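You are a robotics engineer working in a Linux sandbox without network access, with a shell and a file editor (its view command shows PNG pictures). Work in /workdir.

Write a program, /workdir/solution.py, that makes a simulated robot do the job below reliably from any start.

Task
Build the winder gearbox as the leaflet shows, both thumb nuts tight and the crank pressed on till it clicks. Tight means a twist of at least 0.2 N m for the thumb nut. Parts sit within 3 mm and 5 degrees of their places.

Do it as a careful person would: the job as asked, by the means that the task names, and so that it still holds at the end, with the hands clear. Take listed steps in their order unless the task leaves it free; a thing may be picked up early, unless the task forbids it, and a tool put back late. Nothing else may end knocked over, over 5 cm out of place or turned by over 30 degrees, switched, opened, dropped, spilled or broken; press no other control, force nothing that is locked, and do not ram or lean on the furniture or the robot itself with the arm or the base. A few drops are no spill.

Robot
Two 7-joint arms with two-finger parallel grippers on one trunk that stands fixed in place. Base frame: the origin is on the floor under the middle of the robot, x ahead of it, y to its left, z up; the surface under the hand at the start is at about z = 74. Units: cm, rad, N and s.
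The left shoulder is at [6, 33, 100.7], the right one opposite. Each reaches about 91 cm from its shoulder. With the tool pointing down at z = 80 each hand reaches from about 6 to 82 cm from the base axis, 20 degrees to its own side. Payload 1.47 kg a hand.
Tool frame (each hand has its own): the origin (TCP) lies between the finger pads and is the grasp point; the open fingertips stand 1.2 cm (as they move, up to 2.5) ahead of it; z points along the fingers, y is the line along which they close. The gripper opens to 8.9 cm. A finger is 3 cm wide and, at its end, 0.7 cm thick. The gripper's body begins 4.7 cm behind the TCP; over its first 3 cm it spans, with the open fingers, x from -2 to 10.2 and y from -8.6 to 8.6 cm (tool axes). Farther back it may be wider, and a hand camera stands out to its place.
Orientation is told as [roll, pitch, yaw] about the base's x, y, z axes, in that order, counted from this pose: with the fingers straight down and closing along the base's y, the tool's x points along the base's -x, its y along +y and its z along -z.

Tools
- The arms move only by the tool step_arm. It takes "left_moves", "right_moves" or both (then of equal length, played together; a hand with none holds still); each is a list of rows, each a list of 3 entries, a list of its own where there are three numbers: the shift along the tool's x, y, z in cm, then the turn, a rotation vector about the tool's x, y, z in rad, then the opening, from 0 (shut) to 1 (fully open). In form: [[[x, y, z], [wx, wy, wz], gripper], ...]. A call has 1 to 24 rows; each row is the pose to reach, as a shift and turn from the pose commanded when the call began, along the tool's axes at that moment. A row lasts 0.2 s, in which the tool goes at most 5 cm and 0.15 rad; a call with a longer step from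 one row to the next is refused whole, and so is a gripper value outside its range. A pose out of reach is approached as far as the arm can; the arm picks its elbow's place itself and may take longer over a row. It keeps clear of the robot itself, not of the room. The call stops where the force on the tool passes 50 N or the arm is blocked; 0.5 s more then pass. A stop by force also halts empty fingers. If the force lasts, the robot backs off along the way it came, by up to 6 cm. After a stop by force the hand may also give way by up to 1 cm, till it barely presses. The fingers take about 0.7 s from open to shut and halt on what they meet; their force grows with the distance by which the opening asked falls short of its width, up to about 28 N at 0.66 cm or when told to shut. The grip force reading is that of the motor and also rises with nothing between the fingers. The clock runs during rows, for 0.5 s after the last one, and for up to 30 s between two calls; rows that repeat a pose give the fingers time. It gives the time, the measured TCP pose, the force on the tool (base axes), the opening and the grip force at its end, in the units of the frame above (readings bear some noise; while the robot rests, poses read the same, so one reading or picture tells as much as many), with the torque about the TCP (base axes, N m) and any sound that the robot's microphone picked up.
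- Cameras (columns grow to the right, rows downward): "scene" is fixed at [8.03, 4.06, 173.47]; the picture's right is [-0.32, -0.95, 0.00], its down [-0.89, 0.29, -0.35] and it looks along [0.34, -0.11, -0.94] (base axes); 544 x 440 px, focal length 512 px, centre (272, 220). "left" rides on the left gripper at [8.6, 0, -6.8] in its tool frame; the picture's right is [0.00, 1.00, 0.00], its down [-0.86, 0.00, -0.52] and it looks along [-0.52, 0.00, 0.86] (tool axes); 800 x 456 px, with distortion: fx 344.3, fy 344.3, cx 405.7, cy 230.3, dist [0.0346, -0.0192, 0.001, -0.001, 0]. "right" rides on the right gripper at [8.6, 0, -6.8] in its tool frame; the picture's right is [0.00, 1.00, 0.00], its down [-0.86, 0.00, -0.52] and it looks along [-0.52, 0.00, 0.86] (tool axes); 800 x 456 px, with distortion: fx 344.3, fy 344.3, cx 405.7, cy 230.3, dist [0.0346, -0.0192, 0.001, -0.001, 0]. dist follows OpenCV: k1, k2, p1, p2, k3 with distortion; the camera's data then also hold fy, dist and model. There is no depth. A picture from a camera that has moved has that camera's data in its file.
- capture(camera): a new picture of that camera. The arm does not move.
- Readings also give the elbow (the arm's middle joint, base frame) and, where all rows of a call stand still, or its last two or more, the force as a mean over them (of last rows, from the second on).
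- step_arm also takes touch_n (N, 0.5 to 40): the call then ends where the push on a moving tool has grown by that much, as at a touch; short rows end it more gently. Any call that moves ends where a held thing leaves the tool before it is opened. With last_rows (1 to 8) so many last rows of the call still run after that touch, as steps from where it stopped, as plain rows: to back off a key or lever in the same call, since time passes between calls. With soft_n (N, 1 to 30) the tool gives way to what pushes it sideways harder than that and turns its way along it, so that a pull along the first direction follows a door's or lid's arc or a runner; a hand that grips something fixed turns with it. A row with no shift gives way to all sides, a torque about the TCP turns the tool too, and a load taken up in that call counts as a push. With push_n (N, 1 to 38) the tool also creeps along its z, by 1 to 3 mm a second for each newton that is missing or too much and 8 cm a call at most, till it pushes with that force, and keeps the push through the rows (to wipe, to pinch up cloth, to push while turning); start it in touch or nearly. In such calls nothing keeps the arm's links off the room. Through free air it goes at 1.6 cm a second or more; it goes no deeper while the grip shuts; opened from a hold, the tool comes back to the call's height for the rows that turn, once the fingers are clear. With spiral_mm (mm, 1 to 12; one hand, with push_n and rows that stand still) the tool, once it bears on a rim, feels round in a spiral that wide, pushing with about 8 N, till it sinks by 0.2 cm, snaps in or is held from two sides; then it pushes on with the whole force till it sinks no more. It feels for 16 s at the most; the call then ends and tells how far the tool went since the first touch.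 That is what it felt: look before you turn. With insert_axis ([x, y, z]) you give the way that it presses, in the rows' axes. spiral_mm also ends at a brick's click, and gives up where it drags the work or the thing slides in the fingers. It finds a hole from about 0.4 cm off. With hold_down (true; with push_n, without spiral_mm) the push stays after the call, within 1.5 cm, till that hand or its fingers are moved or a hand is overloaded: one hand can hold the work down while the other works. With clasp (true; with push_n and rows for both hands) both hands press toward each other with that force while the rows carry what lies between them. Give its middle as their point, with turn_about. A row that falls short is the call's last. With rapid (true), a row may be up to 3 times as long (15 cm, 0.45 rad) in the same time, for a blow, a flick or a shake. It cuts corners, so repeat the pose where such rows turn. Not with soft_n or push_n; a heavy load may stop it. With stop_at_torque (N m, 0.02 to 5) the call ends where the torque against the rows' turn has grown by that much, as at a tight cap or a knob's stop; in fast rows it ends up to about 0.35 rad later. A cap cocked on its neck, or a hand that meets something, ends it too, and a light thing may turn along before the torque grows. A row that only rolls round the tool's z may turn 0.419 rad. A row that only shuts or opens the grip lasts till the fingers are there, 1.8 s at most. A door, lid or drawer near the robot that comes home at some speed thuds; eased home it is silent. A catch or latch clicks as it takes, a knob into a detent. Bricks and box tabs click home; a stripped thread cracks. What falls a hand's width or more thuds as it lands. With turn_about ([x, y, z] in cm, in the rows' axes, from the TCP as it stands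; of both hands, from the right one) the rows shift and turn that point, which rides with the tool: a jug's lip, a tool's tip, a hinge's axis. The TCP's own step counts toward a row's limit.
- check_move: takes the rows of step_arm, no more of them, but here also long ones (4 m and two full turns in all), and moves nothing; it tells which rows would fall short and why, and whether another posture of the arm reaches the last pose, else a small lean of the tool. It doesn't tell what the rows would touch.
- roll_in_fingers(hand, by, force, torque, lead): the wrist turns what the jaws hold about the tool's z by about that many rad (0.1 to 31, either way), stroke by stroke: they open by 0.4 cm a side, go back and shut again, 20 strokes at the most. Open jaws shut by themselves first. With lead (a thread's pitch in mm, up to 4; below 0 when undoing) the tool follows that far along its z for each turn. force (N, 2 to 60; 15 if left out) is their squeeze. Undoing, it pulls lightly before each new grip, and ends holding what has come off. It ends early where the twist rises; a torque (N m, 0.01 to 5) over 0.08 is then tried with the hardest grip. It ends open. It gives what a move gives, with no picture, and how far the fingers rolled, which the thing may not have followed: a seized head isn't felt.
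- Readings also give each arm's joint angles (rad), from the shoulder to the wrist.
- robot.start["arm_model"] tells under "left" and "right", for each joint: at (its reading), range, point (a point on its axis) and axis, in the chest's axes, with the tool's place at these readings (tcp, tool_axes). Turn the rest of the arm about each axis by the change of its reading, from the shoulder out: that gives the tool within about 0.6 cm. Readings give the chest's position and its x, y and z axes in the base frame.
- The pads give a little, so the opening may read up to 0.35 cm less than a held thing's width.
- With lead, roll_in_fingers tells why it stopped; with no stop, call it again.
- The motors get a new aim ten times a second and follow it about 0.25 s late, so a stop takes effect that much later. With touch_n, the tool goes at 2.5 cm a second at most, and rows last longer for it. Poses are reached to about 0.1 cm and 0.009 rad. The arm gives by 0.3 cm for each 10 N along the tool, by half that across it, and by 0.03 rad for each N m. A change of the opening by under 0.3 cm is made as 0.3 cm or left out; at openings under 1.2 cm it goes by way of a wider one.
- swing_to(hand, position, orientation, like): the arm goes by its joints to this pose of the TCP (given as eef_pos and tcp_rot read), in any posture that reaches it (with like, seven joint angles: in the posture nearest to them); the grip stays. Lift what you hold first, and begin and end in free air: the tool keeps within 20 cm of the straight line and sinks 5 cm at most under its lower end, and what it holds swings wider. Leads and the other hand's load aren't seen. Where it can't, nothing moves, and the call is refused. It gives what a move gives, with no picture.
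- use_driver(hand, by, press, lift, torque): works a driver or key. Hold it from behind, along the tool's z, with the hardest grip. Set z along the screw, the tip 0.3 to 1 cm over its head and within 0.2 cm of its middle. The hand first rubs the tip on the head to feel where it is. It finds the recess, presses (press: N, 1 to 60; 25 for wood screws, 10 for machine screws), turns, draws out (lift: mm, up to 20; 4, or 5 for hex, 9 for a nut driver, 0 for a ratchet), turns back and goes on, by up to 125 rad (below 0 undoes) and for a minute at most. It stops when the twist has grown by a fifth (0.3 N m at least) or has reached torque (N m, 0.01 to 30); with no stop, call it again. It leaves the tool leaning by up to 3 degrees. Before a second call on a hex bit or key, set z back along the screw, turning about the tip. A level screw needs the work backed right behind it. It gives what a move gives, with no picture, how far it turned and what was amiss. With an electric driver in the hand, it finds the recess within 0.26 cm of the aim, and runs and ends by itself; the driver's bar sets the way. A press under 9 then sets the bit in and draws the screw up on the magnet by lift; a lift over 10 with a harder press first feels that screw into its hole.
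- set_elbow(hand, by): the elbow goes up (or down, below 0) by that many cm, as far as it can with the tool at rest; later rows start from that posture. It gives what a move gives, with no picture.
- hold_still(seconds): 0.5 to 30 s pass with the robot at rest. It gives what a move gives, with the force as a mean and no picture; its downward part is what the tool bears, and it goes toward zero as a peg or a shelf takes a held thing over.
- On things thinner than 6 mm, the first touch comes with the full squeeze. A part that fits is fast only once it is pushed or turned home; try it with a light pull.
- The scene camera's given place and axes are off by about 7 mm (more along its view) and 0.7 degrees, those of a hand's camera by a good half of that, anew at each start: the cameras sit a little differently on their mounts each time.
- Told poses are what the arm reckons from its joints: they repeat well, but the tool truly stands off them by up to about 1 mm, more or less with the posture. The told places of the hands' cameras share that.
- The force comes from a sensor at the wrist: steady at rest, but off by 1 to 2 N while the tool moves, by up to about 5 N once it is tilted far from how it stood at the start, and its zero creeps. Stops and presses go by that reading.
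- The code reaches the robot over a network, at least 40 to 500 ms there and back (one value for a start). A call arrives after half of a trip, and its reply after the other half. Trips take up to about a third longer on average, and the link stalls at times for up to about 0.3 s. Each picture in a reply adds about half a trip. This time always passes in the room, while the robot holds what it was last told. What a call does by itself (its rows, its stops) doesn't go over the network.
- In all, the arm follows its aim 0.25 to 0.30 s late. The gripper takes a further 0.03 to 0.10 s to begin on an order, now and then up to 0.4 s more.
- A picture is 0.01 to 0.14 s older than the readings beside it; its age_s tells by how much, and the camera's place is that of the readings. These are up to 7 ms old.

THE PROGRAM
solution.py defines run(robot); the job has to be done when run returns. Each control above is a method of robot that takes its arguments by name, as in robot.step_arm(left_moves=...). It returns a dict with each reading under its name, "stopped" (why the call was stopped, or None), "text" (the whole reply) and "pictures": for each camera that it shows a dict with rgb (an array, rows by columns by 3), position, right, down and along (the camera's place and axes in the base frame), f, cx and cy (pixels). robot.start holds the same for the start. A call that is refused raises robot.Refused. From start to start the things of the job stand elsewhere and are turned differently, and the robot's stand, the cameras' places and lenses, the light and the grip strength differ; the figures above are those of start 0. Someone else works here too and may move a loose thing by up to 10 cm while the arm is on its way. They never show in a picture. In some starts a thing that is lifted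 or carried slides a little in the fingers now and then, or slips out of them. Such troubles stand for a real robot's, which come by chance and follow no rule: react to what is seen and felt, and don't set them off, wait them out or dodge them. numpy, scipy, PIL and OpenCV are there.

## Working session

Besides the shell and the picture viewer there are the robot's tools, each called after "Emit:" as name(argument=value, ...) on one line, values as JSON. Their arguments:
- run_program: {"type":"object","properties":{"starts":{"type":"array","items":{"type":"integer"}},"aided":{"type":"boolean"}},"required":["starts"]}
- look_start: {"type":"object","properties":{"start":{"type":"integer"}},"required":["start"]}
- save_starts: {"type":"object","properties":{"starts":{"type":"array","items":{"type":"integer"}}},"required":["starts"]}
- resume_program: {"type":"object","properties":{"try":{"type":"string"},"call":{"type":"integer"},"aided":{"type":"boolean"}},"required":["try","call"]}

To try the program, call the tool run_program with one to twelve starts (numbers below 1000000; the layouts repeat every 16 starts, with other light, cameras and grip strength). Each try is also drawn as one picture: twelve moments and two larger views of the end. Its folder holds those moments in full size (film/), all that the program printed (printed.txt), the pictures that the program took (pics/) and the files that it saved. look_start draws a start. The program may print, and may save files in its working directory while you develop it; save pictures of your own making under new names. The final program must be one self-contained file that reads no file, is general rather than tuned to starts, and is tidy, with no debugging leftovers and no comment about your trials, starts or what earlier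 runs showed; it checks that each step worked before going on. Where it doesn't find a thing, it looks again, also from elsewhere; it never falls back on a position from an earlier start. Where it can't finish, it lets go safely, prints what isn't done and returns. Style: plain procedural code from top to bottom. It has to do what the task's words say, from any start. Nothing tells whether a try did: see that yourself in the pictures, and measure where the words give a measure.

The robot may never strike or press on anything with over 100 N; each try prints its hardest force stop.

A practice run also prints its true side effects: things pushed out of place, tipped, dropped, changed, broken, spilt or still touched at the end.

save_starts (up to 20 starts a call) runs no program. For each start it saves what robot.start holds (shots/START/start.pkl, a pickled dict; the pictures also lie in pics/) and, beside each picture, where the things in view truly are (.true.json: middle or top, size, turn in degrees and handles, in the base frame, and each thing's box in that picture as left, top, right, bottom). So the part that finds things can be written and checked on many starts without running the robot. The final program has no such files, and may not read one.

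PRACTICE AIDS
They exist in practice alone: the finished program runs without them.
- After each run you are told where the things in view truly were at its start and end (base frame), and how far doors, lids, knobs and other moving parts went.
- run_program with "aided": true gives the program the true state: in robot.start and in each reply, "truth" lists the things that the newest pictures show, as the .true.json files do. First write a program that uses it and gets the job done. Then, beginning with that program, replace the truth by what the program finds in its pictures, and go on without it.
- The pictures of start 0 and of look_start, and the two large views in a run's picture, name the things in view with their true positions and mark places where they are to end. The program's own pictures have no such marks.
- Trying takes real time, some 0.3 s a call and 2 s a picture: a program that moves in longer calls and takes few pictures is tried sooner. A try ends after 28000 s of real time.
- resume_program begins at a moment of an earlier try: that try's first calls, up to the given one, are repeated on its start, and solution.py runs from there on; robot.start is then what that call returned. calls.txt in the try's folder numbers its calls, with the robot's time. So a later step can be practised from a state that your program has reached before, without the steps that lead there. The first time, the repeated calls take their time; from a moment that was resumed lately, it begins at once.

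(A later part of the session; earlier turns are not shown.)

```bash
cd /workdir && cat src/35_finding.py
```

```text
# ---------------------------------------------------------------------------------------------
# Finding the base and the parts in pictures
# ---------------------------------------------------------------------------------------------

# The tilts (degrees, about its x) in which each part can rest, and the area (cm2) that its colour covers.
RESTS = {"bearing": (0,), "thumb nut": (0,), "spacer": (0, 90), "spool pinion": (0, 103), "double gear": (0, 31, 118),
         "crank gear": (0, 50, 116), "plate": (0,), "crank": (90, -90)}
AREAS = {"bearing": (0.6, 4), "thumb nut": (2, 11), "spacer": (1.2, 11), "spool pinion": (3, 16), "double gear": (8, 34),
         "crank gear": (8, 36), "plate": (25, 130), "crank": (3, 16)}


def patch_map(view, colour):
    """Like colour_map; white counts where it stands out from its surroundings."""
    if colour != "white":
        return colour_map(view, colour)
    if "white patches" not in view["maps"]:
        size = int(3.2 * view["lens"][0, 0] / max(view["pose"][2, 3] - TABLE_Z - 4, 8)) | 1
        raised = cv2.morphologyEx(colour_map(view, colour), cv2.MORPH_TOPHAT, np.ones((size, size), np.uint8))
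        view["maps"]["white patches"] = ramp(raised, 0.2, 0.5) * ramp(view["maps"]["hsv"][1], 0.36, 0.22)
    return view["maps"]["white patches"]


def patches(view, colour, z, least, most):
    """The middles (pixels) of the patches of a colour that would cover such an area at height z."""
    mask = ((patch_map(view, colour) > 0.5) & (hidden_mask(view) == 0)).astype(np.uint8)
    _, _, stats, middles = cv2.connectedComponentsWithStats(cv2.morphologyEx(mask, cv2.MORPH_CLOSE, np.ones((3, 3), np.uint8)))
    if len(middles) < 2:
        return np.zeros((0, 2))
    d = rays(view, middles[1:])
    depth = (z - view["pose"][2, 3]) / np.minimum(d[:, 2], -1e-3)
    area = stats[1:, cv2.CC_STAT_AREA] * (depth / view["lens"][0, 0]) ** 2 / np.linalg.norm(d, axis=1)
    return middles[1:][(area > least) & (area < most) & (stats[1:, cv2.CC_STAT_AREA] >= 6)]


def base_guesses(view):
    """Poses of the base that would explain three coloured dots in a row."""
    z = TABLE_Z + DOT_TOP
    dots = [patches(view, colour, z, 0.2, 1.3) for colour in DOTS]
    if min(map(len, dots)) == 0:
        return []
    first, middle, last = [on_plane(view, pixels, z) for pixels in dots]
    rows = [(a, b, c) for a in first for b in middle if np.linalg.norm(a - b) < 1.2 * SEAT_PITCH for c in last
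            if abs(np.linalg.norm(c - a) - 2 * SEAT_PITCH) < 0.5 and np.linalg.norm((a + c) / 2 - b) < 0.25]
    return [frame(b, turn(UP * heading(c - a))) @ frame((0, -DOT_SIDE, -DOT_TOP)) for a, b, c in rows]


def spot_base(view):
    """The bare base's pose in one view, or None."""
    best, least = None, 0.55
    for guess in base_guesses(view):
        T, share, count = fit_pose([view], "base", guess, (0.3, 0.3, 0.4, 0.01, 0.01, 0.03), (5, 3, 2))
        if share > least and count > 50:
            best, least = T, share
    return best


def calibrate(views):
    """How one hand's camera really sits on its mount, and the base's pose as that hand finds it."""
    sightings = [(view, T) for view, T in zip(views, map(spot_base, views)) if T is not None]
    if len(sightings) < 3:
        return None
    first, x = sightings[-1][1], np.zeros(9)
    doubt = np.array([0.5] * 3 + [0.006] * 3 + [2, 2, 0.1])

    def poses(x):
        return (frame(x[:3], turn(x[3:6])),
                frame((first[0, 3] + x[6], first[1, 3] + x[7], TABLE_Z), turn(UP * (heading(first[:, 0]) + x[8]))))

    def misses(x, matches):
        (correction, base), result = poses(x), [3 * x / doubt]
        for (view, _), (points, normals, edges, found) in zip(sightings, matches):
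            pixels = project(dict(view, pose=view["told"] @ correction), apply(base, points))
            result.append(((pixels - edges) * normals).sum(1)[found])
        return np.concatenate(result)

    matches = [match_outline(view, "base", T, hidden_mask(view), 2) for view, T in sightings]
    return poses(least_squares(misses, x, loss="soft_l1", x_scale=doubt, args=(matches,)).x)


def inner_points(kind):
    """Points of a part that show its colour from any side."""
    if kind in DISCS:
        return circle(0.87, PIECES[kind][0][:, 2].max(), count=12)
    if kind == "spacer":
        return np.vstack([circle(0.62, 4.0, count=8)] + [circle(0.35, z, count=3) for z in (0.5, 1.5, 2.5, 3.2)])
    pieces = BULK[kind][:2] if kind == "crank" else BULK[kind]
    points = np.vstack([p - 0.25 * np.clip((p - p.mean(0)) / (np.ptp(p, axis=0) / 2), -1, 1) for p in pieces])
    return np.vstack([points[::7]] + [(p[::31] + p.mean(0)) / 2 for p in pieces])


def resting_slants(kind):
    """The turns from upright in which a part can rest. The crank may also stand on its hub and the end of its arm."""
    return [turn([np.radians(tilt), 0, 0]) for tilt in RESTS[kind]] + [turn([0, 0.29, 0])] * (kind == "crank")


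def resting_poses(kind):
    """The ways in which a part can rest on the table, each with the middle of its colour over the origin."""
    poses = []
    for slant in resting_slants(kind):
        for yaw in np.arange(24) * np.pi / 12 if slant[2, 2] < 1 or kind == "plate" else [0.0]:
            R = turn(UP * yaw) @ slant
            middle = R @ inner_points(kind).mean(0)
            poses.append(frame((-middle[0], -middle[1], TABLE_Z - (body_of(kind) @ R[2]).min()), R))
    return np.array(poses)


def middle_of(kind, T):
    return apply(T, inner_points(kind).mean(0))


def settled(kind, T):
    """The pose in which a part that is about at T would rest on the table."""
    spin = turn(UP * (heading(T[2, :2]) - np.pi / 2) * (kind not in ("plate", "crank")))
    ups = [spin @ up for up in [slant[2] for slant in resting_slants(kind)] + [level(np.pi / 2), -UP] * (kind in DISCS)]
    T = turned(T, turn_between(T[:3, :3] @ max(ups, key=lambda up: up @ T[2, :3]), UP), middle_of(kind, T))
    return shifted(T, UP * (TABLE_Z - apply(T, body_of(kind))[:, 2].min()))


def rests_flat(kind, T):
    """Whether a pose is a plain one on a level support."""
    if kind == "crank":
        return np.abs(T[2, [0, 2]]).max() < 0.1
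    if kind in GEARS + ("spacer",) and T[2, 2] > 0.999999:
        return True
    return kind not in GEARS and np.abs(settled(kind, T) - T).max() < 0.01


def fit_part(views, kind, T, *manner):
    """Like fit_pose, trying teeth in every phase, which the pose that it returns leaves out."""
    if kind not in TEETH:
        return fit_pose(views, kind, T, *manner)[:2]
    fits = [fit_pose(views, kind, T @ frame(axes=turn(UP * phase)), *manner)
            for phase in np.arange(0, 2 * np.pi / TEETH[kind] - 0.01, np.pi / 24)]
    best, share, _ = max(fits, key=lambda fit: fit[1])
    return frame(best[:3, 3], turn_between(T[:3, 2], best[:3, 2]) @ T[:3, :3]), share


def refine(views, kind, T, slack=1.0):
    """Fits a resting part closely, flat on the table unless it clearly leans on something.
    Returns its pose and the share of its outline that fits."""
    spin, flat = 0.2 * (kind not in ("bearing", "spacer")), rests_flat(kind, T)
    if not flat:
        doubt, axes = (slack, slack, slack, 0.15, 0.15, spin), None
    elif kind != "crank" and abs(T[2, 2]) < 0.5:
        doubt, axes = (slack, slack, 0, 0, 0, 0.2), np.eye(3)
    else:
        lean, height = 0.06 * (kind == "crank"), 0.15 * (kind in GEARS + ("crank", "spacer"))
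        doubt, axes = (slack, slack, height, lean, lean, spin), turn(UP * heading(T[:3, 0]))
    reaches = (16, 8, 8, 4, 2, 2) if kind == "plate" else (8, 4, 2, 2)
    T, share = fit_part(views, kind, T, doubt, reaches, axes, middle_of(kind, T))
    resting = settled(kind, T)
    if not flat and rests_flat(kind, resting) and np.abs(resting - T).max() < 1.0:
        resting, fitting = refine(views, kind, resting, slack)
        if fitting > share - 0.04:
            return resting, fitting
    return T, share


def table_guesses(views, kind):
    """Poses on the table in which a part would explain a patch of its colour."""
    rests = resting_poses(kind)
    heights = rests[:, 2, :3] @ inner_points(kind).mean(0) + rests[:, 2, 3]
    guesses = [np.zeros((0, 4, 4))]
    for view in views:
        for pixel in patches(view, COLOUR[kind], heights.mean(), *AREAS[kind]):
            eye, d = view["pose"][:3, 3], rays(view, pixel)[0]
            poses = rests.copy()
            poses[:, :2, 3] += (eye + d * (heights[:, None] - eye[2]) / d[2])[:, :2]
            guesses.append(poses)
    return np.concatenate(guesses)


def stray_guesses(views, kind):
    """Poses at any slant, where the lines of sight to patches of the part's colour meet."""
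    least, most = AREAS[kind]
    lines = [(view["pose"][:3, 3], unit(rays(view, pixel)[0])) for view in views
             for pixel in patches(view, COLOUR[kind], TABLE_Z + 2, 0.4 * least, 2 * most)]
    crossings = []
    for (a, u), (b, v) in itertools.combinations(lines, 2):
        if u @ v < 0.97 and np.linalg.norm(a - b) > 1:
            s, t = np.linalg.solve([[1, -u @ v], [u @ v, -1]], [(b - a) @ u, (b - a) @ v])
            crossings.append((np.linalg.norm(a + s * u - b - t * v), (a + s * u + b + t * v) / 2))
    middles = []
    for gap, point in sorted(crossings, key=lambda crossing: crossing[0]):
        if gap < 0.25 * np.sqrt(most) and 0 < point[2] - TABLE_Z < 11 and all(np.linalg.norm(point - m) > 0.3 for m in middles):
            middles.append(point)
    tilts = np.arange({"plate": 3, "bearing": 7, "thumb nut": 7, "spacer": 7}.get(kind, 13)) * np.pi / 12
    spins = np.arange({"plate": 12, "crank": 24}.get(kind, 1)) * np.pi / 12
    slants = [turn(tilt * level(way)) for tilt in tilts for way in np.arange(0, 6.28, np.pi / 12 / max(np.sin(tilt), 0.01))]
    poses = np.array([frame(axes=slant @ turn(UP * spin)) @ frame(-inner_points(kind).mean(0))
                      for slant in slants for spin in spins])
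    guesses = (np.array([frame(m) for m in middles[:30000 // len(poses)]]).reshape(-1, 1, 4, 4) @ poses).reshape(-1, 4, 4)
    return guesses[(guesses[:, 2, :3] @ body_of(kind)[::5].T).min(1) + guesses[:, 2, 3] > TABLE_Z - 0.6]


def spacer_guesses(views, base):
    """Poses on the base, which is much of a spacer's colour, in which a spacer's rim and sides would run along edges."""
    rests = resting_poses("spacer")[:13]
    places = np.array([(x, y, BLOCK_TOP if abs(x) < 9.4 and abs(y) < 2.2 else SOLE_TOP)
                       for x in np.arange(-11, 11.1, 0.25) for y in np.arange(-4.5, 4.6, 0.25)])
    poses = np.concatenate([base @ frame(place - TABLE_Z * UP) @ rests for place in places])
    axes, contrast = poses[:, None, :3, 2], np.zeros(len(poses))
    for view in views:
        sight = poses[:, None, :3, 3] + 2 * axes - view["pose"][:3, 3]
        across = np.cross(axes, sight)
        across /= np.linalg.norm(across, axis=2, keepdims=True)
        radial = circle(1, 0, count=8) @ poses[:, :3, :3].transpose(0, 2, 1)
        outward = np.concatenate([radial] + [across, -across] * 4, 1)
        heights = np.c_[np.repeat(4.0 * ((sight * axes).sum(2) < 0), 8, 1), np.tile(np.arange(8) * 0.45 + 0.4, (len(poses), 1))]
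        inner, outer = [project(view, poses[:, None, :3, 3] + heights[..., None] * axes + radius * outward)
                        for radius in (0.62, 0.98)]
        bright = colour_map(view, "bright")
        step = np.abs(sample(bright, inner) - sample(bright, outer)) * sample(patch_map(view, "white"), inner)
        contrast += (ramp(step, 0.03, 0.2) * in_picture(view, inner)).mean(1)
    return poses[np.argsort(-contrast)[:25]]


def best_fits(views, kind, guesses, count):
    """Fits the guesses that match the part's colour best, at so many places. Returns (score, pose), the best first."""
    if len(guesses) == 0:
        return []
    points = inner_points(kind) @ guesses[:, :3, :3].transpose(0, 2, 1) + guesses[:, None, :3, 3]
    middles, hits, sights = points.mean(1), [], []
    for view in views:
        pixels = project(view, points)
        near = 25 / np.maximum(np.linalg.norm(middles - view["pose"][:3, 3], axis=1), 25)
        seen = near[:, None] * in_picture(view, pixels) * (sample(hidden_mask(view), pixels) == 0)
        hits.append((seen * sample(patch_map(view, COLOUR[kind]), pixels)).mean(1))
        sights.append(seen.mean(1))
    match, found = np.sum(hits, 0) / (np.sum(sights, 0) + 0.1), []
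    while match.max() > 0.3 and len(found) < count:
        here = np.linalg.norm(middles - middles[match.argmax()], axis=1) < (6 if kind == "plate" else 2.2)
        best_views = [views[k] for k in np.argsort([-hit[match.argmax()] for hit in hits])[:4]]
        untried, fits = match * here, []
        while untried.max() > 0.3 and len(fits) < 6 and max([0] + [fit[0] for fit in fits]) < 0.85:
            upright = untried * (guesses[:, 2, 2] > 0.999)
            k = np.argmax(upright if upright.max() > 0.7 * untried.max() else untried)
            T, share = refine(best_views, kind, guesses[k])
            if 0.2 < share < 0.6:
                T, share = max((T, share), refine(best_views, kind, T), key=lambda fit: fit[1])
            sunk = apply(T, body_of(kind))[:, 2].min() < TABLE_Z - 0.35
            fits.append((0.0 if sunk else np.sqrt(share * match[k]), T))
            untried[np.linalg.norm(points - points[k], axis=2).max(1) < 0.9] = 0
            untried[np.abs(guesses[:, :3, :3] - guesses[k, :3, :3]).max((1, 2)) < 0.1] = 0
        found.append(max(fits, key=lambda fit: fit[0]))
        match[here] = 0
    return sorted(found, key=lambda fit: -fit[0])
```

```bash
cd /workdir && cat src/40_arm.py src/45_room.py src/50_moves.py
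```

```text
# ---------------------------------------------------------------------------------------------
# The arms' kinematics. Postures come in batches: one row of seven joint angles each.
# ---------------------------------------------------------------------------------------------

HANDS = ("left", "right")
OTHER = {"left": "right", "right": "left"}
SIDE = {"left": 1.0, "right": -1.0}
state = {}


def load_arms(start):
    state["arms"] = {}
    for hand in HANDS:
        told, chest = start["arm_model"][hand], np.array(start["chest position"])
        axes = np.array([unit(a) for a in told["axis"]])
        state["arms"][hand] = {
            "at": np.array(told["at"]), "range": np.array(told["range"]).T, "axes": axes,
            "points": np.array(told["point"]) + chest, "skews": np.array([np.cross(np.eye(3), a) for a in axes]),
            "tool": frame(told["tcp"] + chest, Rotation.from_matrix(np.array(told["tool_axes"]).T).as_matrix())}


def shoulder(hand):
    return state["arms"][hand]["points"][0]


def forward(hand, postures):
    """The joints' axes and points, and the tool's pose, for each posture."""
    arm = state["arms"][hand]
    change = np.atleast_2d(postures) - arm["at"]
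    R, t = np.tile(np.eye(3), (len(change), 1, 1)), np.zeros((len(change), 3))
    axes, points = [], []
    for axis, point, K, angle in zip(arm["axes"], arm["points"], arm["skews"], change.T[:, :, None, None]):
        axes.append(R @ axis)
        points.append(R @ point + t)
        R = R @ (np.eye(3) + np.sin(angle) * K + (1 - np.cos(angle)) * (K @ K))
        t = points[-1] - R @ point
    tools = np.tile(np.eye(4), (len(change), 1, 1))
    tools[:, :3, :3], tools[:, :3, 3] = R @ arm["tool"][:3, :3], R @ arm["tool"][:3, 3] + t
    return np.stack(axes, 1), np.stack(points, 1), tools


def solve(hand, goals, postures, swivels=None, rounds=25):
    """Postures near the given ones that reach the goals, and which of them do. A swivel is the slope
    of the elbow's axis: 0 with the elbow upright, above 0 with the elbow leaning to the right."""
    low, high = state["arms"][hand]["range"]
    goals, q = np.reshape(goals, (-1, 4, 4)), np.array(np.atleast_2d(postures), float)
    for _ in range(rounds):
        axes, points, tools = forward(hand, q)
        twist = Rotation.from_matrix(goals[:, :3, :3] @ tools[:, :3, :3].transpose(0, 2, 1)).as_rotvec()
        miss = np.c_[(goals[:, :3, 3] - tools[:, :3, 3]) / 30, twist]
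        J = np.concatenate([np.cross(axes, tools[:, None, :3, 3] - points) / 30, axes], 2)
        if swivels is not None:
            miss = np.c_[miss, swivels - axes[:, 3, 2]]
            J = np.concatenate([J, np.cross(axes, axes[:, 3:4])[:, :, 2:] * (np.arange(7) < 3)[:, None]], 2)
        if np.abs(miss).max() < 1e-4:
            break
        step = (J @ np.linalg.solve(J.transpose(0, 2, 1) @ J + 1e-3 * np.eye(J.shape[2]), miss[:, :, None]))[:, :, 0]
        q += step / np.maximum(np.abs(step).max(1, keepdims=True) / 0.4, 1)
        q[:, 3] = np.maximum(q[:, 3], 0.3)
    q[:, 6] = wrap(q[:, 6])
    inside = ((q > low + 0.08) & (q < high - 0.08)).all(1) & (q[:, 3] > 0.62)
    return q, inside & (np.abs(miss).max(1) < 2e-3)


def follow(hand, postures, goals):
    """The postures in which the arm arrives when its tool goes straight to the goals, its joints moving least."""
    starts, goals = forward(hand, postures)[2], np.reshape(goals, (-1, 4, 4))
    twists = Rotation.from_matrix(goals[:, :3, :3] @ starts[:, :3, :3].transpose(0, 2, 1)).as_rotvec()
    for share in np.arange(1, 6) / 5:
        between = starts + share * (goals - starts)
        between[:, :3, :3] = Rotation.from_rotvec(share * twists).as_matrix() @ starts[:, :3, :3]
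        postures, reached = solve(hand, between, postures, None, 6)
    return postures, reached


def postures_for(hand, goals, swivels):
    """Elbow-up postures for the goals, and which of the goals can be reached."""
    goals = np.reshape(goals, (-1, 4, 4))
    arm = goals[:, :3, 3] - 17 * goals[:, :3, 2] - shoulder(hand)
    way = np.arctan2(arm[:, 1], arm[:, 0])
    far = np.clip((np.hypot(arm[:, 0], arm[:, 1]) - 40) / 30, -0.6, 1)
    upright = np.einsum("nij,nj->ni", np.array([turn_between(-z, UP) for z in goals[:, :3, 2]]), goals[:, :3, 0])
    spin = wrap(np.arctan2(upright[:, 1], upright[:, 0]) - way)
    guess = np.c_[-SIDE[hand] * way, 0.1 + 0.8 * far, 0 * way, 2.3 - 1.2 * far, 0 * way, 0.9 + 0 * way, SIDE[hand] * spin]
    q, _ = solve(hand, goals, guess, np.zeros(len(goals)), 12)
    return solve(hand, goals, q, np.broadcast_to(swivels, len(goals)))
# ---------------------------------------------------------------------------------------------
# The room as a map of heights, and what of the robot would touch it
# ---------------------------------------------------------------------------------------------

MAP_CORNER, MAP_CELL, MAP_SIZE = np.array([5.0, -75.0]), 0.25, (440, 560)
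MAP_X, MAP_Y = np.meshgrid(*[MAP_CORNER[k] + MAP_CELL * np.arange(MAP_SIZE[k]) for k in (0, 1)], indexing="ij")
GROUND = np.stack([MAP_X, MAP_Y, np.full(MAP_SIZE, TABLE_Z)], -1)
CLUTTER_TOP = np.float32(TABLE_Z + 2.1)


def cells(points):
    index = np.round((points[..., :2] - MAP_CORNER) / MAP_CELL).astype(int)
    return np.clip(index[..., 0], 0, MAP_SIZE[0] - 1), np.clip(index[..., 1], 0, MAP_SIZE[1] - 1)


def footprint(points):
    hull = cv2.convexHull(np.round((points[:, :2] - MAP_CORNER) / MAP_CELL * 16)[:, ::-1].astype(np.int32))
    return cv2.fillConvexPoly(np.zeros(MAP_SIZE, np.uint8), hull, 1, cv2.LINE_8, 4)


def widened(image, by):
    size = 2 * int(round(by / MAP_CELL)) + 1
    return cv2.dilate(image, cv2.getStructuringElement(cv2.MORPH_ELLIPSE if by < 2.5 else cv2.MORPH_RECT, (size, size)))


def room_without(*left_out, clutter=True):
    """The heights of all that stands on the table, but for the parts given."""
    heights = np.maximum(state["tall"], state["clutter"] * clutter).astype(np.float32)
    shapes = [(part["pose"], BULK[part["kind"]]) for part in state["parts"]
              if part["pose"] is not None and not any(part is p for p in left_out)]
    if "base" in state:
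        shapes.append((state["base"], [SOLE, BLOCK] + STUDS))
    for T, pieces in shapes:
        for piece in pieces:
            points = apply(T, piece)
            heights = np.maximum(heights, footprint(points) * np.float32(points[:, 2].max()))
    return {0: heights}


def heights_at(room, points, margin):
    if margin not in room:
        room[margin] = widened(room[0], margin)
    return room[margin][cells(points)]


def gripper_points(width):
    """Points on the gripper's skin in the tool frame."""
    points = []
    for number, (low, high) in enumerate(gripper_boxes(width)):
        counts = np.ceil((high - low) / (0.75 if number in (0, 5) else 1.7)).astype(int) + 1
        grid = np.stack(np.meshgrid(*[np.linspace(*span) for span in zip(low, high, counts)]), -1).reshape(-1, 3)
        points.append(grid[(np.isclose(grid, low) | np.isclose(grid, high)).any(1)])
    return np.vstack(points)


def tools_clear(room, tools, points, margin, gap=0.12):
    """Which tool poses keep these points of the tool frame off the table, the wall and all things."""
    placed = points @ tools[:, :3, :3].transpose(0, 2, 1) + tools[:, None, :3, 3]
    floor = np.maximum(heights_at(room, placed, margin) + margin - 0.2, TABLE_Z + gap)
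    return ((placed[..., 2] > floor) & (placed[..., 1] > state["wall"] + 1.0 + margin)).all(1)


def arm_balls(hand, postures):
    """Balls that hold the arm from its elbow to its flange and, the last three, the gripper; and their radii."""
    axes, points, tools = forward(hand, postures)
    elbow, wrist, flange = points[:, 3], points[:, 5], points[:, 6]
    out, forearm = SIDE[hand] * axes[:, 3], -SIDE[hand] * axes[:, 4]
    balls = [elbow, elbow + 9 * out, wrist - 26 * forearm + 6 * out, wrist - 18 * forearm, wrist - 9 * forearm,
             wrist, wrist + 6.5 * SIDE[hand] * axes[:, 5], flange - 7 * tools[:, :3, 2], flange]
    balls += [tools[:, :3] @ point for point in ([0, 0, -9, 1], [8.8, 0, -8.3, 1], [0, 0, -1.5, 1])]
    return np.stack(balls, 1), np.array([6.5, 5.5, 5.5, 5.5, 5.5, 5.0, 4.8, 5.0, 4.5, 6.5, 3.0, 5.0])


def arm_clearance(room, hand, postures, other=None):
    """How far each posture keeps the arm from the room and from the other arm, parked or in the posture given."""
    balls, radii = arm_balls(hand, postures)
    others = arm_balls(OTHER[hand], state["parked"][OTHER[hand]] if other is None else other)[0]
    apart = (np.linalg.norm(balls[:, :, None] - others[:, None], axis=3) - radii).min(2)
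    free = np.minimum(balls[..., 2] - np.maximum(heights_at(room, balls, 5.0), TABLE_Z), balls[..., 1] - state["wall"])
    return np.minimum((apart - radii).min(1), (free - radii)[:, :-3].min(1))


def gap_to_wall(hand, postures):
    balls, radii = arm_balls(hand, postures)
    return (balls[..., 1] - radii)[:, :-3].min(1) - state["wall"]


def gap_to_gripper(points, width):
    """The least distance of points of the tool frame from the gripper."""
    low, high = gripper_boxes(width).transpose(1, 0, 2)
    points = np.reshape(points, (-1, 1, 3))
    return np.linalg.norm(np.maximum(np.maximum(low - points, points - high), 0), axis=2).min()
# ---------------------------------------------------------------------------------------------
# Moving
# ---------------------------------------------------------------------------------------------

OPEN = 8.9
SWIVELS = {"left": (0.0, 0.2, -0.2, 0.4, -0.4), "right": (-0.1, -0.25, -0.4, -0.55, 0.1, 0.3)}
PARKED = {"left": frame((33, 40, 104), tool_axes(-np.pi / 2)), "right": frame((33, -33, 104), tool_axes(np.pi / 2))}


class Trouble(Exception):
    """A step did not work; another attempt may."""


class Refusal(Trouble):
    """The robot would not make a move."""


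def call(control, hand, aim, /, **arguments):
    """Runs a control that moves one hand and keeps track of its commanded pose, which is known more
    finely than its joints read. Returns why the call stopped, if it did."""
    try:
        state["now"] = getattr(state["robot"], control)(**arguments)
    except state["robot"].Refused as refusal:
        raise Refusal(f"{control} was refused: {refusal}")
    stopped, before = state["now"]["stopped"], state["aim"][hand]
    state["heard"] += "".join(line for line in state["now"]["text"].splitlines() if line.startswith("heard"))
    if stopped and "touch_n" in arguments:
        way = aim[:3, 3] - before[:3, 3]
        share = (tool(hand)[:3, 3] - before[:3, 3]) @ way / max(way @ way, 1e-6)
        aim = frame(before[:3, 3] + share * way, before[:3, :3] @ turn(share * rotvec_of(before[:3, :3].T @ aim[:3, :3])))
    elif "push_n" in arguments:
        aim = backed(aim, (aim[:3, 3] - tool(hand)[:3, 3]) @ aim[:3, 2])
    known = not stopped or "touch_n" in arguments
    state["aim"][hand] = aim if known and np.linalg.norm(aim[:3, 3] - tool(hand)[:3, 3]) < 0.8 else tool(hand)
    for holder in [h for h in state["held"] if opening(h) < 0.5]:
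        part = state["held"].pop(holder)["part"]
        lose(part, tool(holder)[:3, 3])
        raise Trouble(f"the {part['kind']} has slipped out of the fingers")
    if stopped and "blocked" in stopped:
        raise Trouble(f"the {hand} arm was blocked")
    return stopped


def reading(hand, name):
    return np.array(state["now"][f"{hand}_{name}"], float)


def tool(hand):
    return frame(reading(hand, "eef_pos"), Rotation.from_euler("xyz", reading(hand, "tcp_rot")).as_matrix() @ FINGERS_DOWN)


def joints(hand):
    return reading(hand, "joint angles")


def opening(hand):
    return float(reading(hand, "grip_width"))


def backed(T, by):
    return shifted(T, -by * T[:3, 2])


def raise_elbow(hand, by):
    call("set_elbow", hand, state["aim"][hand], hand=hand, by=float(by))


def nears_wall(hand, goal):
    now, then = gap_to_wall(hand, [joints(hand), follow(hand, joints(hand), goal)[0][0]])
    return then < min(0.3, now - 0.2)


def play(hand, poses, **guards):
    """One row for each pose. Returns why it stopped, if it did."""
    if nears_wall(hand, poses[-1]):
        raise_elbow(hand, 6)
        if nears_wall(hand, poses[-1]):
            raise Refusal(f"the {hand} arm would touch the wall")
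    grip = float(np.clip((state["asked"][hand] + 0.05) / 8.95, 0, 1)) if state["asked"][hand] else 0.0
    steps = [inverse(state["aim"][hand]) @ T for T in poses]
    rows = [[T[:3, 3].tolist(), rotvec_of(T[:3, :3]).tolist(), grip] for T in steps]
    return call("step_arm", hand, poses[-1], **{hand + "_moves": rows}, **guards)


def rest(hand, rows=1, **guards):
    return play(hand, [state["aim"][hand]] * rows, **guards)


def set_fingers(hand, width):
    state["asked"][hand] = width
    rest(hand)


def glide(hand, goal, pace=3.0, **guards):
    """Goes straight to a pose, by about pace cm a row. Returns why it stopped, if it did."""
    start = state["aim"][hand]
    way = inverse(start) @ goal
    shift, twist = way[:3, 3], rotvec_of(way[:3, :3])
    count = int(np.clip(np.ceil(max(np.linalg.norm(shift) / pace, np.linalg.norm(twist) / 0.1)), 1, 24))
    stopped = play(hand, [start @ frame(shift * k / count, turn(twist * k / count)) for k in range(1, count + 1)], **guards)
    if not stopped and np.linalg.norm((tool(hand) - goal)[:3, 3]) > 0.8:
        raise Trouble(f"the {hand} hand fell short of its goal")
    return stopped


def rise(hand, by):
    glide(hand, shifted(state["aim"][hand], UP * by), 2.0)


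def pick_postures(room, hand, goals):
    """For each goal a posture that keeps the arm clear, and which goals have one."""
    goals = np.reshape(goals, (-1, 4, 4))
    postures, best = np.zeros((len(goals), 7)), np.full(len(goals), 0.8)
    wanted = np.linalg.norm(goals[:, :3, 3] - 17 * goals[:, :3, 2] - shoulder(hand), axis=1) < 78
    for swivel in SWIVELS[hand]:
        todo = np.flatnonzero(wanted & (best < 4.5))
        if len(todo):
            others, reached = postures_for(hand, goals[todo], swivel)
            clearance = arm_clearance(room, hand, others)
            better = reached & (clearance > best[todo] + 0.5)
            postures[todo[better]], best[todo[better]] = others[better], clearance[better]
    return postures, best > 1.0


def way_clear(room, hand, start, end, points, other, clearance):
    postures = np.linspace(start, end, 30)
    tools = forward(hand, postures)[2]
    away = np.linalg.norm(tools[:, None, :3, 3] - tools[[0, -1], :3, 3], axis=2).min(1)
    return (arm_clearance(room, hand, postures, other).min() > clearance
            and tools_clear(room, tools[away > 0.7], points, 0.25).all()
            and tools_clear(room, tools[away > 4], points, 1.5, 1.5).all())


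def plan_route(room, hand, start, end, points, other):
    """The postures to swing through, with the other arm in the posture given: the end alone, or one or two
    higher ones before it; none if there is no clear way."""
    clearance = min(1.0, arm_clearance(room, hand, [start, end], other).min() - 0.05)
    if way_clear(room, hand, start, end, points, other, clearance):
        return [end]
    seeds = np.repeat(np.linspace(start, end, 3), 3, 0)
    axes, _, tools = forward(hand, seeds)
    goals = [shifted(T, by * (UP + 0.4 * unit(([40, 10 * SIDE[hand], 0] - T[:3, 3]) * [1, 1, 0])))
             for T, by in zip(tools, (4, 10, 18) * 3)]
    stops = [start, end] + [np.array([0.45, 0.15, 0, 1.55, 0, 1.45, q[6]]) for q in (start, end)]
    for swivels in (axes[:, 3, 2], axes[:, 3, 2] + 0.3 * SIDE[hand]):
        postures, reached = solve(hand, goals, seeds, swivels)
        stops += list(postures[reached])
    between = range(2, len(stops))
    routes = [(0, a, 1) for a in between] + [(0, a, b, 1) for a in between for b in between if a != b]
    legs = {}
    for route in sorted(routes, key=lambda r: (np.linalg.norm(np.diff([stops[k] for k in r], axis=0), axis=1) + 0.7).sum()):
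        for a, b in zip(route, route[1:]):
            if (a, b) not in legs:
                legs[a, b] = way_clear(room, hand, stops[a], stops[b], points, other, clearance)
            if not legs[a, b]:
                break
        else:
            return [stops[k] for k in route[1:]]
    return []


def swing(hand, goal, posture, halvings=3):
    """Goes by the joints to a pose; by halves where the way is long or is refused."""
    start = joints(hand)
    if np.abs(posture - start).max() < 2.8:
        angles = Rotation.from_matrix(goal[:3, :3] @ FINGERS_DOWN).as_euler("xyz")
        try:
            stopped = call("swing_to", hand, goal, hand=hand, position=goal[:3, 3].tolist(), orientation=angles.tolist(),
                           like=posture.tolist())
        except Refusal:
            if halvings == 0:
                raise
        else:
            if stopped:
                raise Trouble(f"the {hand} hand was stopped on its way")
            return
    middle = (start + posture) / 2
    swing(hand, forward(hand, middle)[2][0], middle, max(halvings - 1, 0))
    swing(hand, goal, posture, max(halvings - 1, 0))


def load_of(hand):
    """Points of what the hand holds, in the tool frame."""
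    held = state["held"].get(hand)
    return apply(held["pose"], filling_of(held["part"]["kind"])) if held else np.zeros((0, 3))


def travel(hand, goal, posture=None):
    """Swings the hand to a pose by a way that is clear."""
    room = room_without()
    if posture is None:
        postures, found = pick_postures(room, hand, goal)
        if not found[0]:
            raise Trouble(f"the {hand} hand cannot reach its goal")
        posture = postures[0]
    points = np.vstack([gripper_points(opening(hand)), load_of(hand)])
    route = plan_route(room, hand, joints(hand), posture, points, joints(OTHER[hand]))
    if not route:
        raise Trouble(f"the {hand} hand has no clear way")
    for posture, T in zip(route, list(forward(hand, route)[2][:-1]) + [goal]):
        swing(hand, T, posture)


def park(hand):
    if np.linalg.norm(tool(hand)[:3, 3] - PARKED[hand][:3, 3]) > 3:
        travel(hand, PARKED[hand], state["parked"][hand])


def look(hand):
    """A picture by the hand's camera, whose told place also gives the tool's pose more finely than its reading."""
    picture = state["robot"].capture(camera=hand)["pictures"][hand]
    view = make_view(picture, state["correction"][hand], state["balance"][hand], tool(hand), opening(hand))
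    state["mounts"][hand].append(inverse(tool(hand)) @ view["told"])
    view["tool"] = view["told"] @ inverse(mean_pose(state["mounts"][hand]))
    return view
```

```bash
cd /workdir && cat src/55_survey.py
```

```text
# ---------------------------------------------------------------------------------------------
# Looking over the table
# ---------------------------------------------------------------------------------------------

COUNTS = {"plate": 1, "double gear": 1, "crank gear": 1, "crank": 1, "spool pinion": 1,
          "bearing": 6, "thumb nut": 2, "spacer": 2}
LEAST_SCORES = {"bearing": 0.48, "thumb nut": 0.62, "spacer": 0.65}
LOOKOUTS = {"right": [(48, -33, np.pi / 2), (33, -12, -0.1), (35, -15, -np.pi / 2), (58, -15, -np.pi / 2)],
            "left": [(42, 42, -np.pi / 2), (62, 30, -np.pi / 2), (33, 12, 0.1), (42, 8, np.pi / 2)]}
CLOSER_LOOKS = [(66, -33), (40, -38), (33, -15), (60, -10), (82, -35), (35, 15), (55, 12), (45, 35), (68, 25), (82, 18)]


def tour(hand):
    """Pictures of the table from high up."""
    views = []
    park(OTHER[hand])
    for x, y, yaw in LOOKOUTS[hand]:
        travel(hand, frame((x, y, 104), tool_axes(yaw)))
        views.append(look(hand))
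    return views


def look_around(hand, point, count, distance=13.0, spread=0.0):
    """Pictures of a point from poses that are as unlike one another as the arm can manage."""
    outward = cross(unit((point - shoulder(hand)) * [1, 1, 0]), UP)
    leans = [0 * UP] + [turn(UP * way) @ outward * size for size in (0.35, 0.65) for way in (0, 1.2, -1.2)]
    goals = np.array([frame(point, tool_axes(yaw, lean)) @ frame((0, aside, -distance - 8 * np.linalg.norm(lean)))
                      for lean in leans for yaw in np.pi / 2 + np.arange(8) * np.pi / 4 for aside in (-spread, spread)])
    room = room_without()
    goals = goals[tools_clear(room, goals, gripper_points(opening(hand)), 2.0, 10.0)]
    postures, found = pick_postures(room, hand, goals)
    goals, postures, chosen, views = goals[found], postures[found], [0], []
    if len(goals) == 0:
        return views
    while len(chosen) < min(count, len(goals)):
        likeness = np.einsum("nij,mij->nm", goals[:, :3, :3], goals[chosen, :3, :3]).max(1)
        likeness += 0.02 * (-1) ** len(chosen) * np.einsum("ni,ni->n", goals[:, :3, 1], goals[:, :3, 3] - point)
        chosen.append(np.argmin(likeness + 4 * goals[:, 2, 2] * (len(chosen) == 1)))
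    park(OTHER[hand])
    for k in sorted(chosen, key=lambda k: postures[k, 6] * np.sign(-joints(hand)[6])):
        travel(hand, goals[k], postures[k])
        views.append(look(hand))
    return views


def table_in_view(view):
    """The cells of the map that a view looks toward, and those of them that it shows to be bare table."""
    pixels = project(view, GROUND)
    seen = (in_picture(view, pixels) & ((GROUND - view["pose"][:3, 3]) @ view["pose"][:3, 2] > 1)
            & (sample(widened(hidden_mask(view), 2.0), pixels) == 0))
    return seen, seen & (sample(cv2.blur(colour_map(view, "green"), (3, 3)), pixels) > 0.6)


def map_room(views):
    """Where the table is bare, and where its front edge and the wall run. Large things at the back are leaflets that lean."""
    bare = np.any([table_in_view(view)[1] for view in views], 0).astype(np.uint8)
    _, labels, stats, _ = cv2.connectedComponentsWithStats(cv2.morphologyEx(bare, cv2.MORPH_OPEN, np.ones((5, 5))))
    bare = labels == 1 + np.argmax(stats[1:, cv2.CC_STAT_AREA])
    edge = np.percentile(MAP_Y[0, bare[bare.sum(1) > 80].argmax(1)], 30)
    front = np.percentile(MAP_X[bare[:, bare.sum(0) > 40].argmax(0), 0], 30)
    table = (MAP_Y > edge) & (MAP_X > front)
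    covered = (table & ~bare & (MAP_X > front + 33)).astype(np.uint8)
    sheets, wide = [cv2.morphologyEx(covered, cv2.MORPH_OPEN, np.ones((size, size))) for size in (57, 13)]
    for _ in range(20):
        sheets = cv2.dilate(sheets, np.ones((3, 3))) & wide
    behind = np.cumsum(np.maximum.accumulate(sheets, 0), 0) * MAP_CELL
    tall = np.where(behind > 0, TABLE_Z + np.minimum(1.0 + 1.6 * behind, 28), 0).astype(np.float32)
    state.update(wall=edge - 1.5, front=front, bare=bare & table, table=table, tall=tall)


def on_base(places):
    return (np.abs(apply(inverse(state["base"]), places))[..., :2] < [11.3, 4.8]).all(-1)


def may_be_at(kind, guesses):
    """Those of the poses in which a loose part not yet known may be."""
    middles = guesses[:, :3] @ np.append(inner_points(kind).mean(0), 1)
    free = state["table"][cells(middles)] & (state["tall"][cells(middles)] == 0) & (np.abs(middles[:, :2]) < [96, 64]).all(1)
    for part in state["parts"]:
        if part["pose"] is not None and part["kind"] != "plate":
            least = 0.7 if part["placed"] and part["kind"] != kind else 1.5
            free &= np.linalg.norm(middles - middle_of(part["kind"], part["pose"]), axis=1) > least
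    return guesses[free]


def lost_parts():
    held = [h["part"] for h in state["held"].values()]
    return [p for p in state["parts"] if p["pose"] is None and not any(p is h for h in held)]


def loose_parts(kind):
    return [p for p in state["parts"] if p["kind"] == kind and p["pose"] is not None and not p["placed"]]


def candidates(views, kind, count, strays):
    """Where the views show a part of this kind on the table and, with strays, on or against other things."""
    known = [(p["pose"], BULK[p["kind"]]) for p in state["parts"] if p["placed"]] + [(state["base"], [SOLE, BLOCK] + STUDS)]
    masked = [dict(view, maps=dict(view["maps"], fingers=hidden_mask(view, known))) for view in views]
    guesses = may_be_at(kind, table_guesses(masked, kind))
    found = best_fits(masked, kind, guesses[~on_base(guesses[:, :3, 3])], count + 6)
    if strays:
        found += [(score - 0.06, T) for score, T in best_fits(views, kind, may_be_at(kind, stray_guesses(views, kind)), 4)]
    if strays and kind == "spacer":
        guesses = may_be_at(kind, spacer_guesses(views, state["base"]))
        found += [(score - 0.13, T) for score, T in best_fits(views, kind, guesses, 3)]
    denials = [place for denied, place in state["denied"] if denied == kind]
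    found = [(score - 0.08 * sum(np.linalg.norm(middle_of(kind, T) - place) < 1.5 for place in denials), T) for score, T in found]
    return sorted(found, key=lambda fit: -fit[0])


def list_parts(views, strays=False):
    """Gives a pose to each lost part that the views show."""
    for kind in COUNTS:
        missing = [p for p in lost_parts() if p["kind"] == kind]
        if missing and views:
            for score, T in candidates(views, kind, len(missing), strays):
                if missing and score > LEAST_SCORES.get(kind, 0.55) and len(may_be_at(kind, T[None])):
                    missing.pop(0)["pose"] = T


def map_clutter():
    """All else that covers the table is taken to be low things, which the fingers should avoid."""
    other = (state["table"] & ~state["bare"]).astype(np.uint8)
    shapes = [apply(p["pose"], body_of(p["kind"])) for p in state["parts"] if p["pose"] is not None]
    for points in shapes + [apply(state["base"], SOLE)]:
        other[widened(footprint(points), 1.0) > 0] = 0
    state["clutter"] = cv2.morphologyEx(other, cv2.MORPH_OPEN, np.ones((5, 5))) * CLUTTER_TOP


def look_closer(wanting):
    for x, y in CLOSER_LOOKS:
        if wanting():
            list_parts(look_around("left" if y > 0 else "right", np.array([x, y, TABLE_Z]), 3, 20.0), strays=True)


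def survey():
    views = {hand: tour(hand) for hand in ("right", "left")}
    for hand in HANDS:
        gains = colour_balance(views[hand])
        state["balance"][hand] *= gains
        for view in views[hand]:
            view["rgb"] *= np.float32(gains)
    map_room(views["left"] + views["right"])
    bases = [T for T in map(spot_base, views["left"] + views["right"]) if T is not None]
    for hand, x, y in [("left", 48, 5), ("right", 48, -15), ("right", 66, -15), ("right", 35, -15), ("left", 62, 15)]:
        if not bases:
            bases = [T for T in map(spot_base, look_around(hand, np.array([x, y, TABLE_Z]), 2, 22)) if T is not None]
    if not bases:
        raise Trouble("the base is not to be seen")
    state["base"] = bases[0]
    for hand in HANDS:
        for distance in (14, 17, 21):
            views[hand] += look_around(hand, apply(state["base"], [0, DOT_SIDE / 2, BLOCK_TOP]), 4, distance, 6.0)
            found = calibrate(views[hand])
            if found:
                break
        else:
            raise Trouble(f"the {hand} camera does not find the base")
        state["correction"][hand], state["base by"][hand] = found
        for view in views[hand]:
            view.update(pose=view["told"] @ state["correction"][hand], maps={})
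    state["base"] = state["base by"]["right"]
    map_room(views["left"] + views["right"])
    list_parts(views["left"] + views["right"])
    list_parts(views["left"] + views["right"], strays=True)
    look_closer(lost_parts)
    map_clutter()


def lose(part, place):
    part.update({"pose": None, "last seen": place, "searches": 0})


def deny(part):
    """Gives up a part's supposed pose, and trusts a later sighting of it in the same place less."""
    place = middle_of(part["kind"], part["pose"])
    state["denied"].append((part["kind"], place))
    lose(part, place)


def review(view):
    """Notes where this view shows the table below it to be covered, and forgets loose parts whose places it shows bare."""
    seen, bare = table_in_view(view)
    seen &= np.linalg.norm(GROUND - view["pose"][:3, 3], axis=2) < 1.5 * (view["pose"][2, 3] - TABLE_Z)
    covered = cv2.morphologyEx((seen & ~bare).astype(np.uint8), cv2.MORPH_OPEN, np.ones((3, 3))) * CLUTTER_TOP
    state["covered"] = np.where(seen, covered, state["covered"])
    for part in state["parts"]:
        if part["pose"] is not None and not part["placed"]:
            points = apply(part["pose"], inner_points(part["kind"]))
            pixels, depth = project(view, points), (points - view["pose"][:3, 3]) @ view["pose"][:3, 2]
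            if depth.min() > 3 and (in_picture(view, pixels) * sample(colour_map(view, "green"), pixels[None])[0]).mean() > 0.6:
                lose(part, points.mean(0))


def search(kind):
    """Looks for lost parts where they were last seen and, if none of this kind is at hand, all over the table."""
    for part in lost_parts():
        if "last seen" in part and (part["searches"] == 0 or part["kind"] == kind):
            point, views = np.append(part["last seen"][:2], TABLE_Z), []
            hands = sorted(HANDS, key=lambda h: np.linalg.norm(point - shoulder(h)))
            part["searches"] += 1
            for hand, distance in zip(hands + hands[:1], np.roll([19.0, 23.0, 13.0], part["searches"] - 1)):
                if part["pose"] is None:
                    for view in look_around(hand, point, 3, distance):
                        review(view)
                        views.append(view)
                    list_parts(views, strays=True)
    if not loose_parts(kind):
        views = tour("right") + tour("left")
        for view in views:
            review(view)
        list_parts(views, strays=True)
        look_closer(lambda: not loose_parts(kind))


def begin(robot):
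    nothing = np.zeros(MAP_SIZE, np.float32)
    state.update({"robot": robot, "now": robot.start, "tall": nothing, "clutter": nothing, "covered": nothing,
                  "base by": {}, "held": {}, "heard": "",
                  "parts": [{"kind": kind, "pose": None, "placed": False, "tried": [], "retries": 0}
                            for kind in COUNTS for _ in range(COUNTS[kind])],
                  "denied": [], "asked": dict.fromkeys(HANDS, OPEN), "balance": dict.fromkeys(HANDS, 1.0),
                  "correction": dict.fromkeys(HANDS, np.eye(4)), "mounts": {hand: [] for hand in HANDS}})
    load_arms(robot.start)
    state["aim"] = {hand: tool(hand) for hand in HANDS}
    state["parked"] = {hand: postures_for(hand, PARKED[hand], SWIVELS[hand][0])[0][0] for hand in HANDS}
    balls, radii = arm_balls("right", joints("right"))
    state["wall"] = min(-50.0, (balls[0, :, 1] - radii).min() - 0.5, tool("right")[1, 3] - 12)
```

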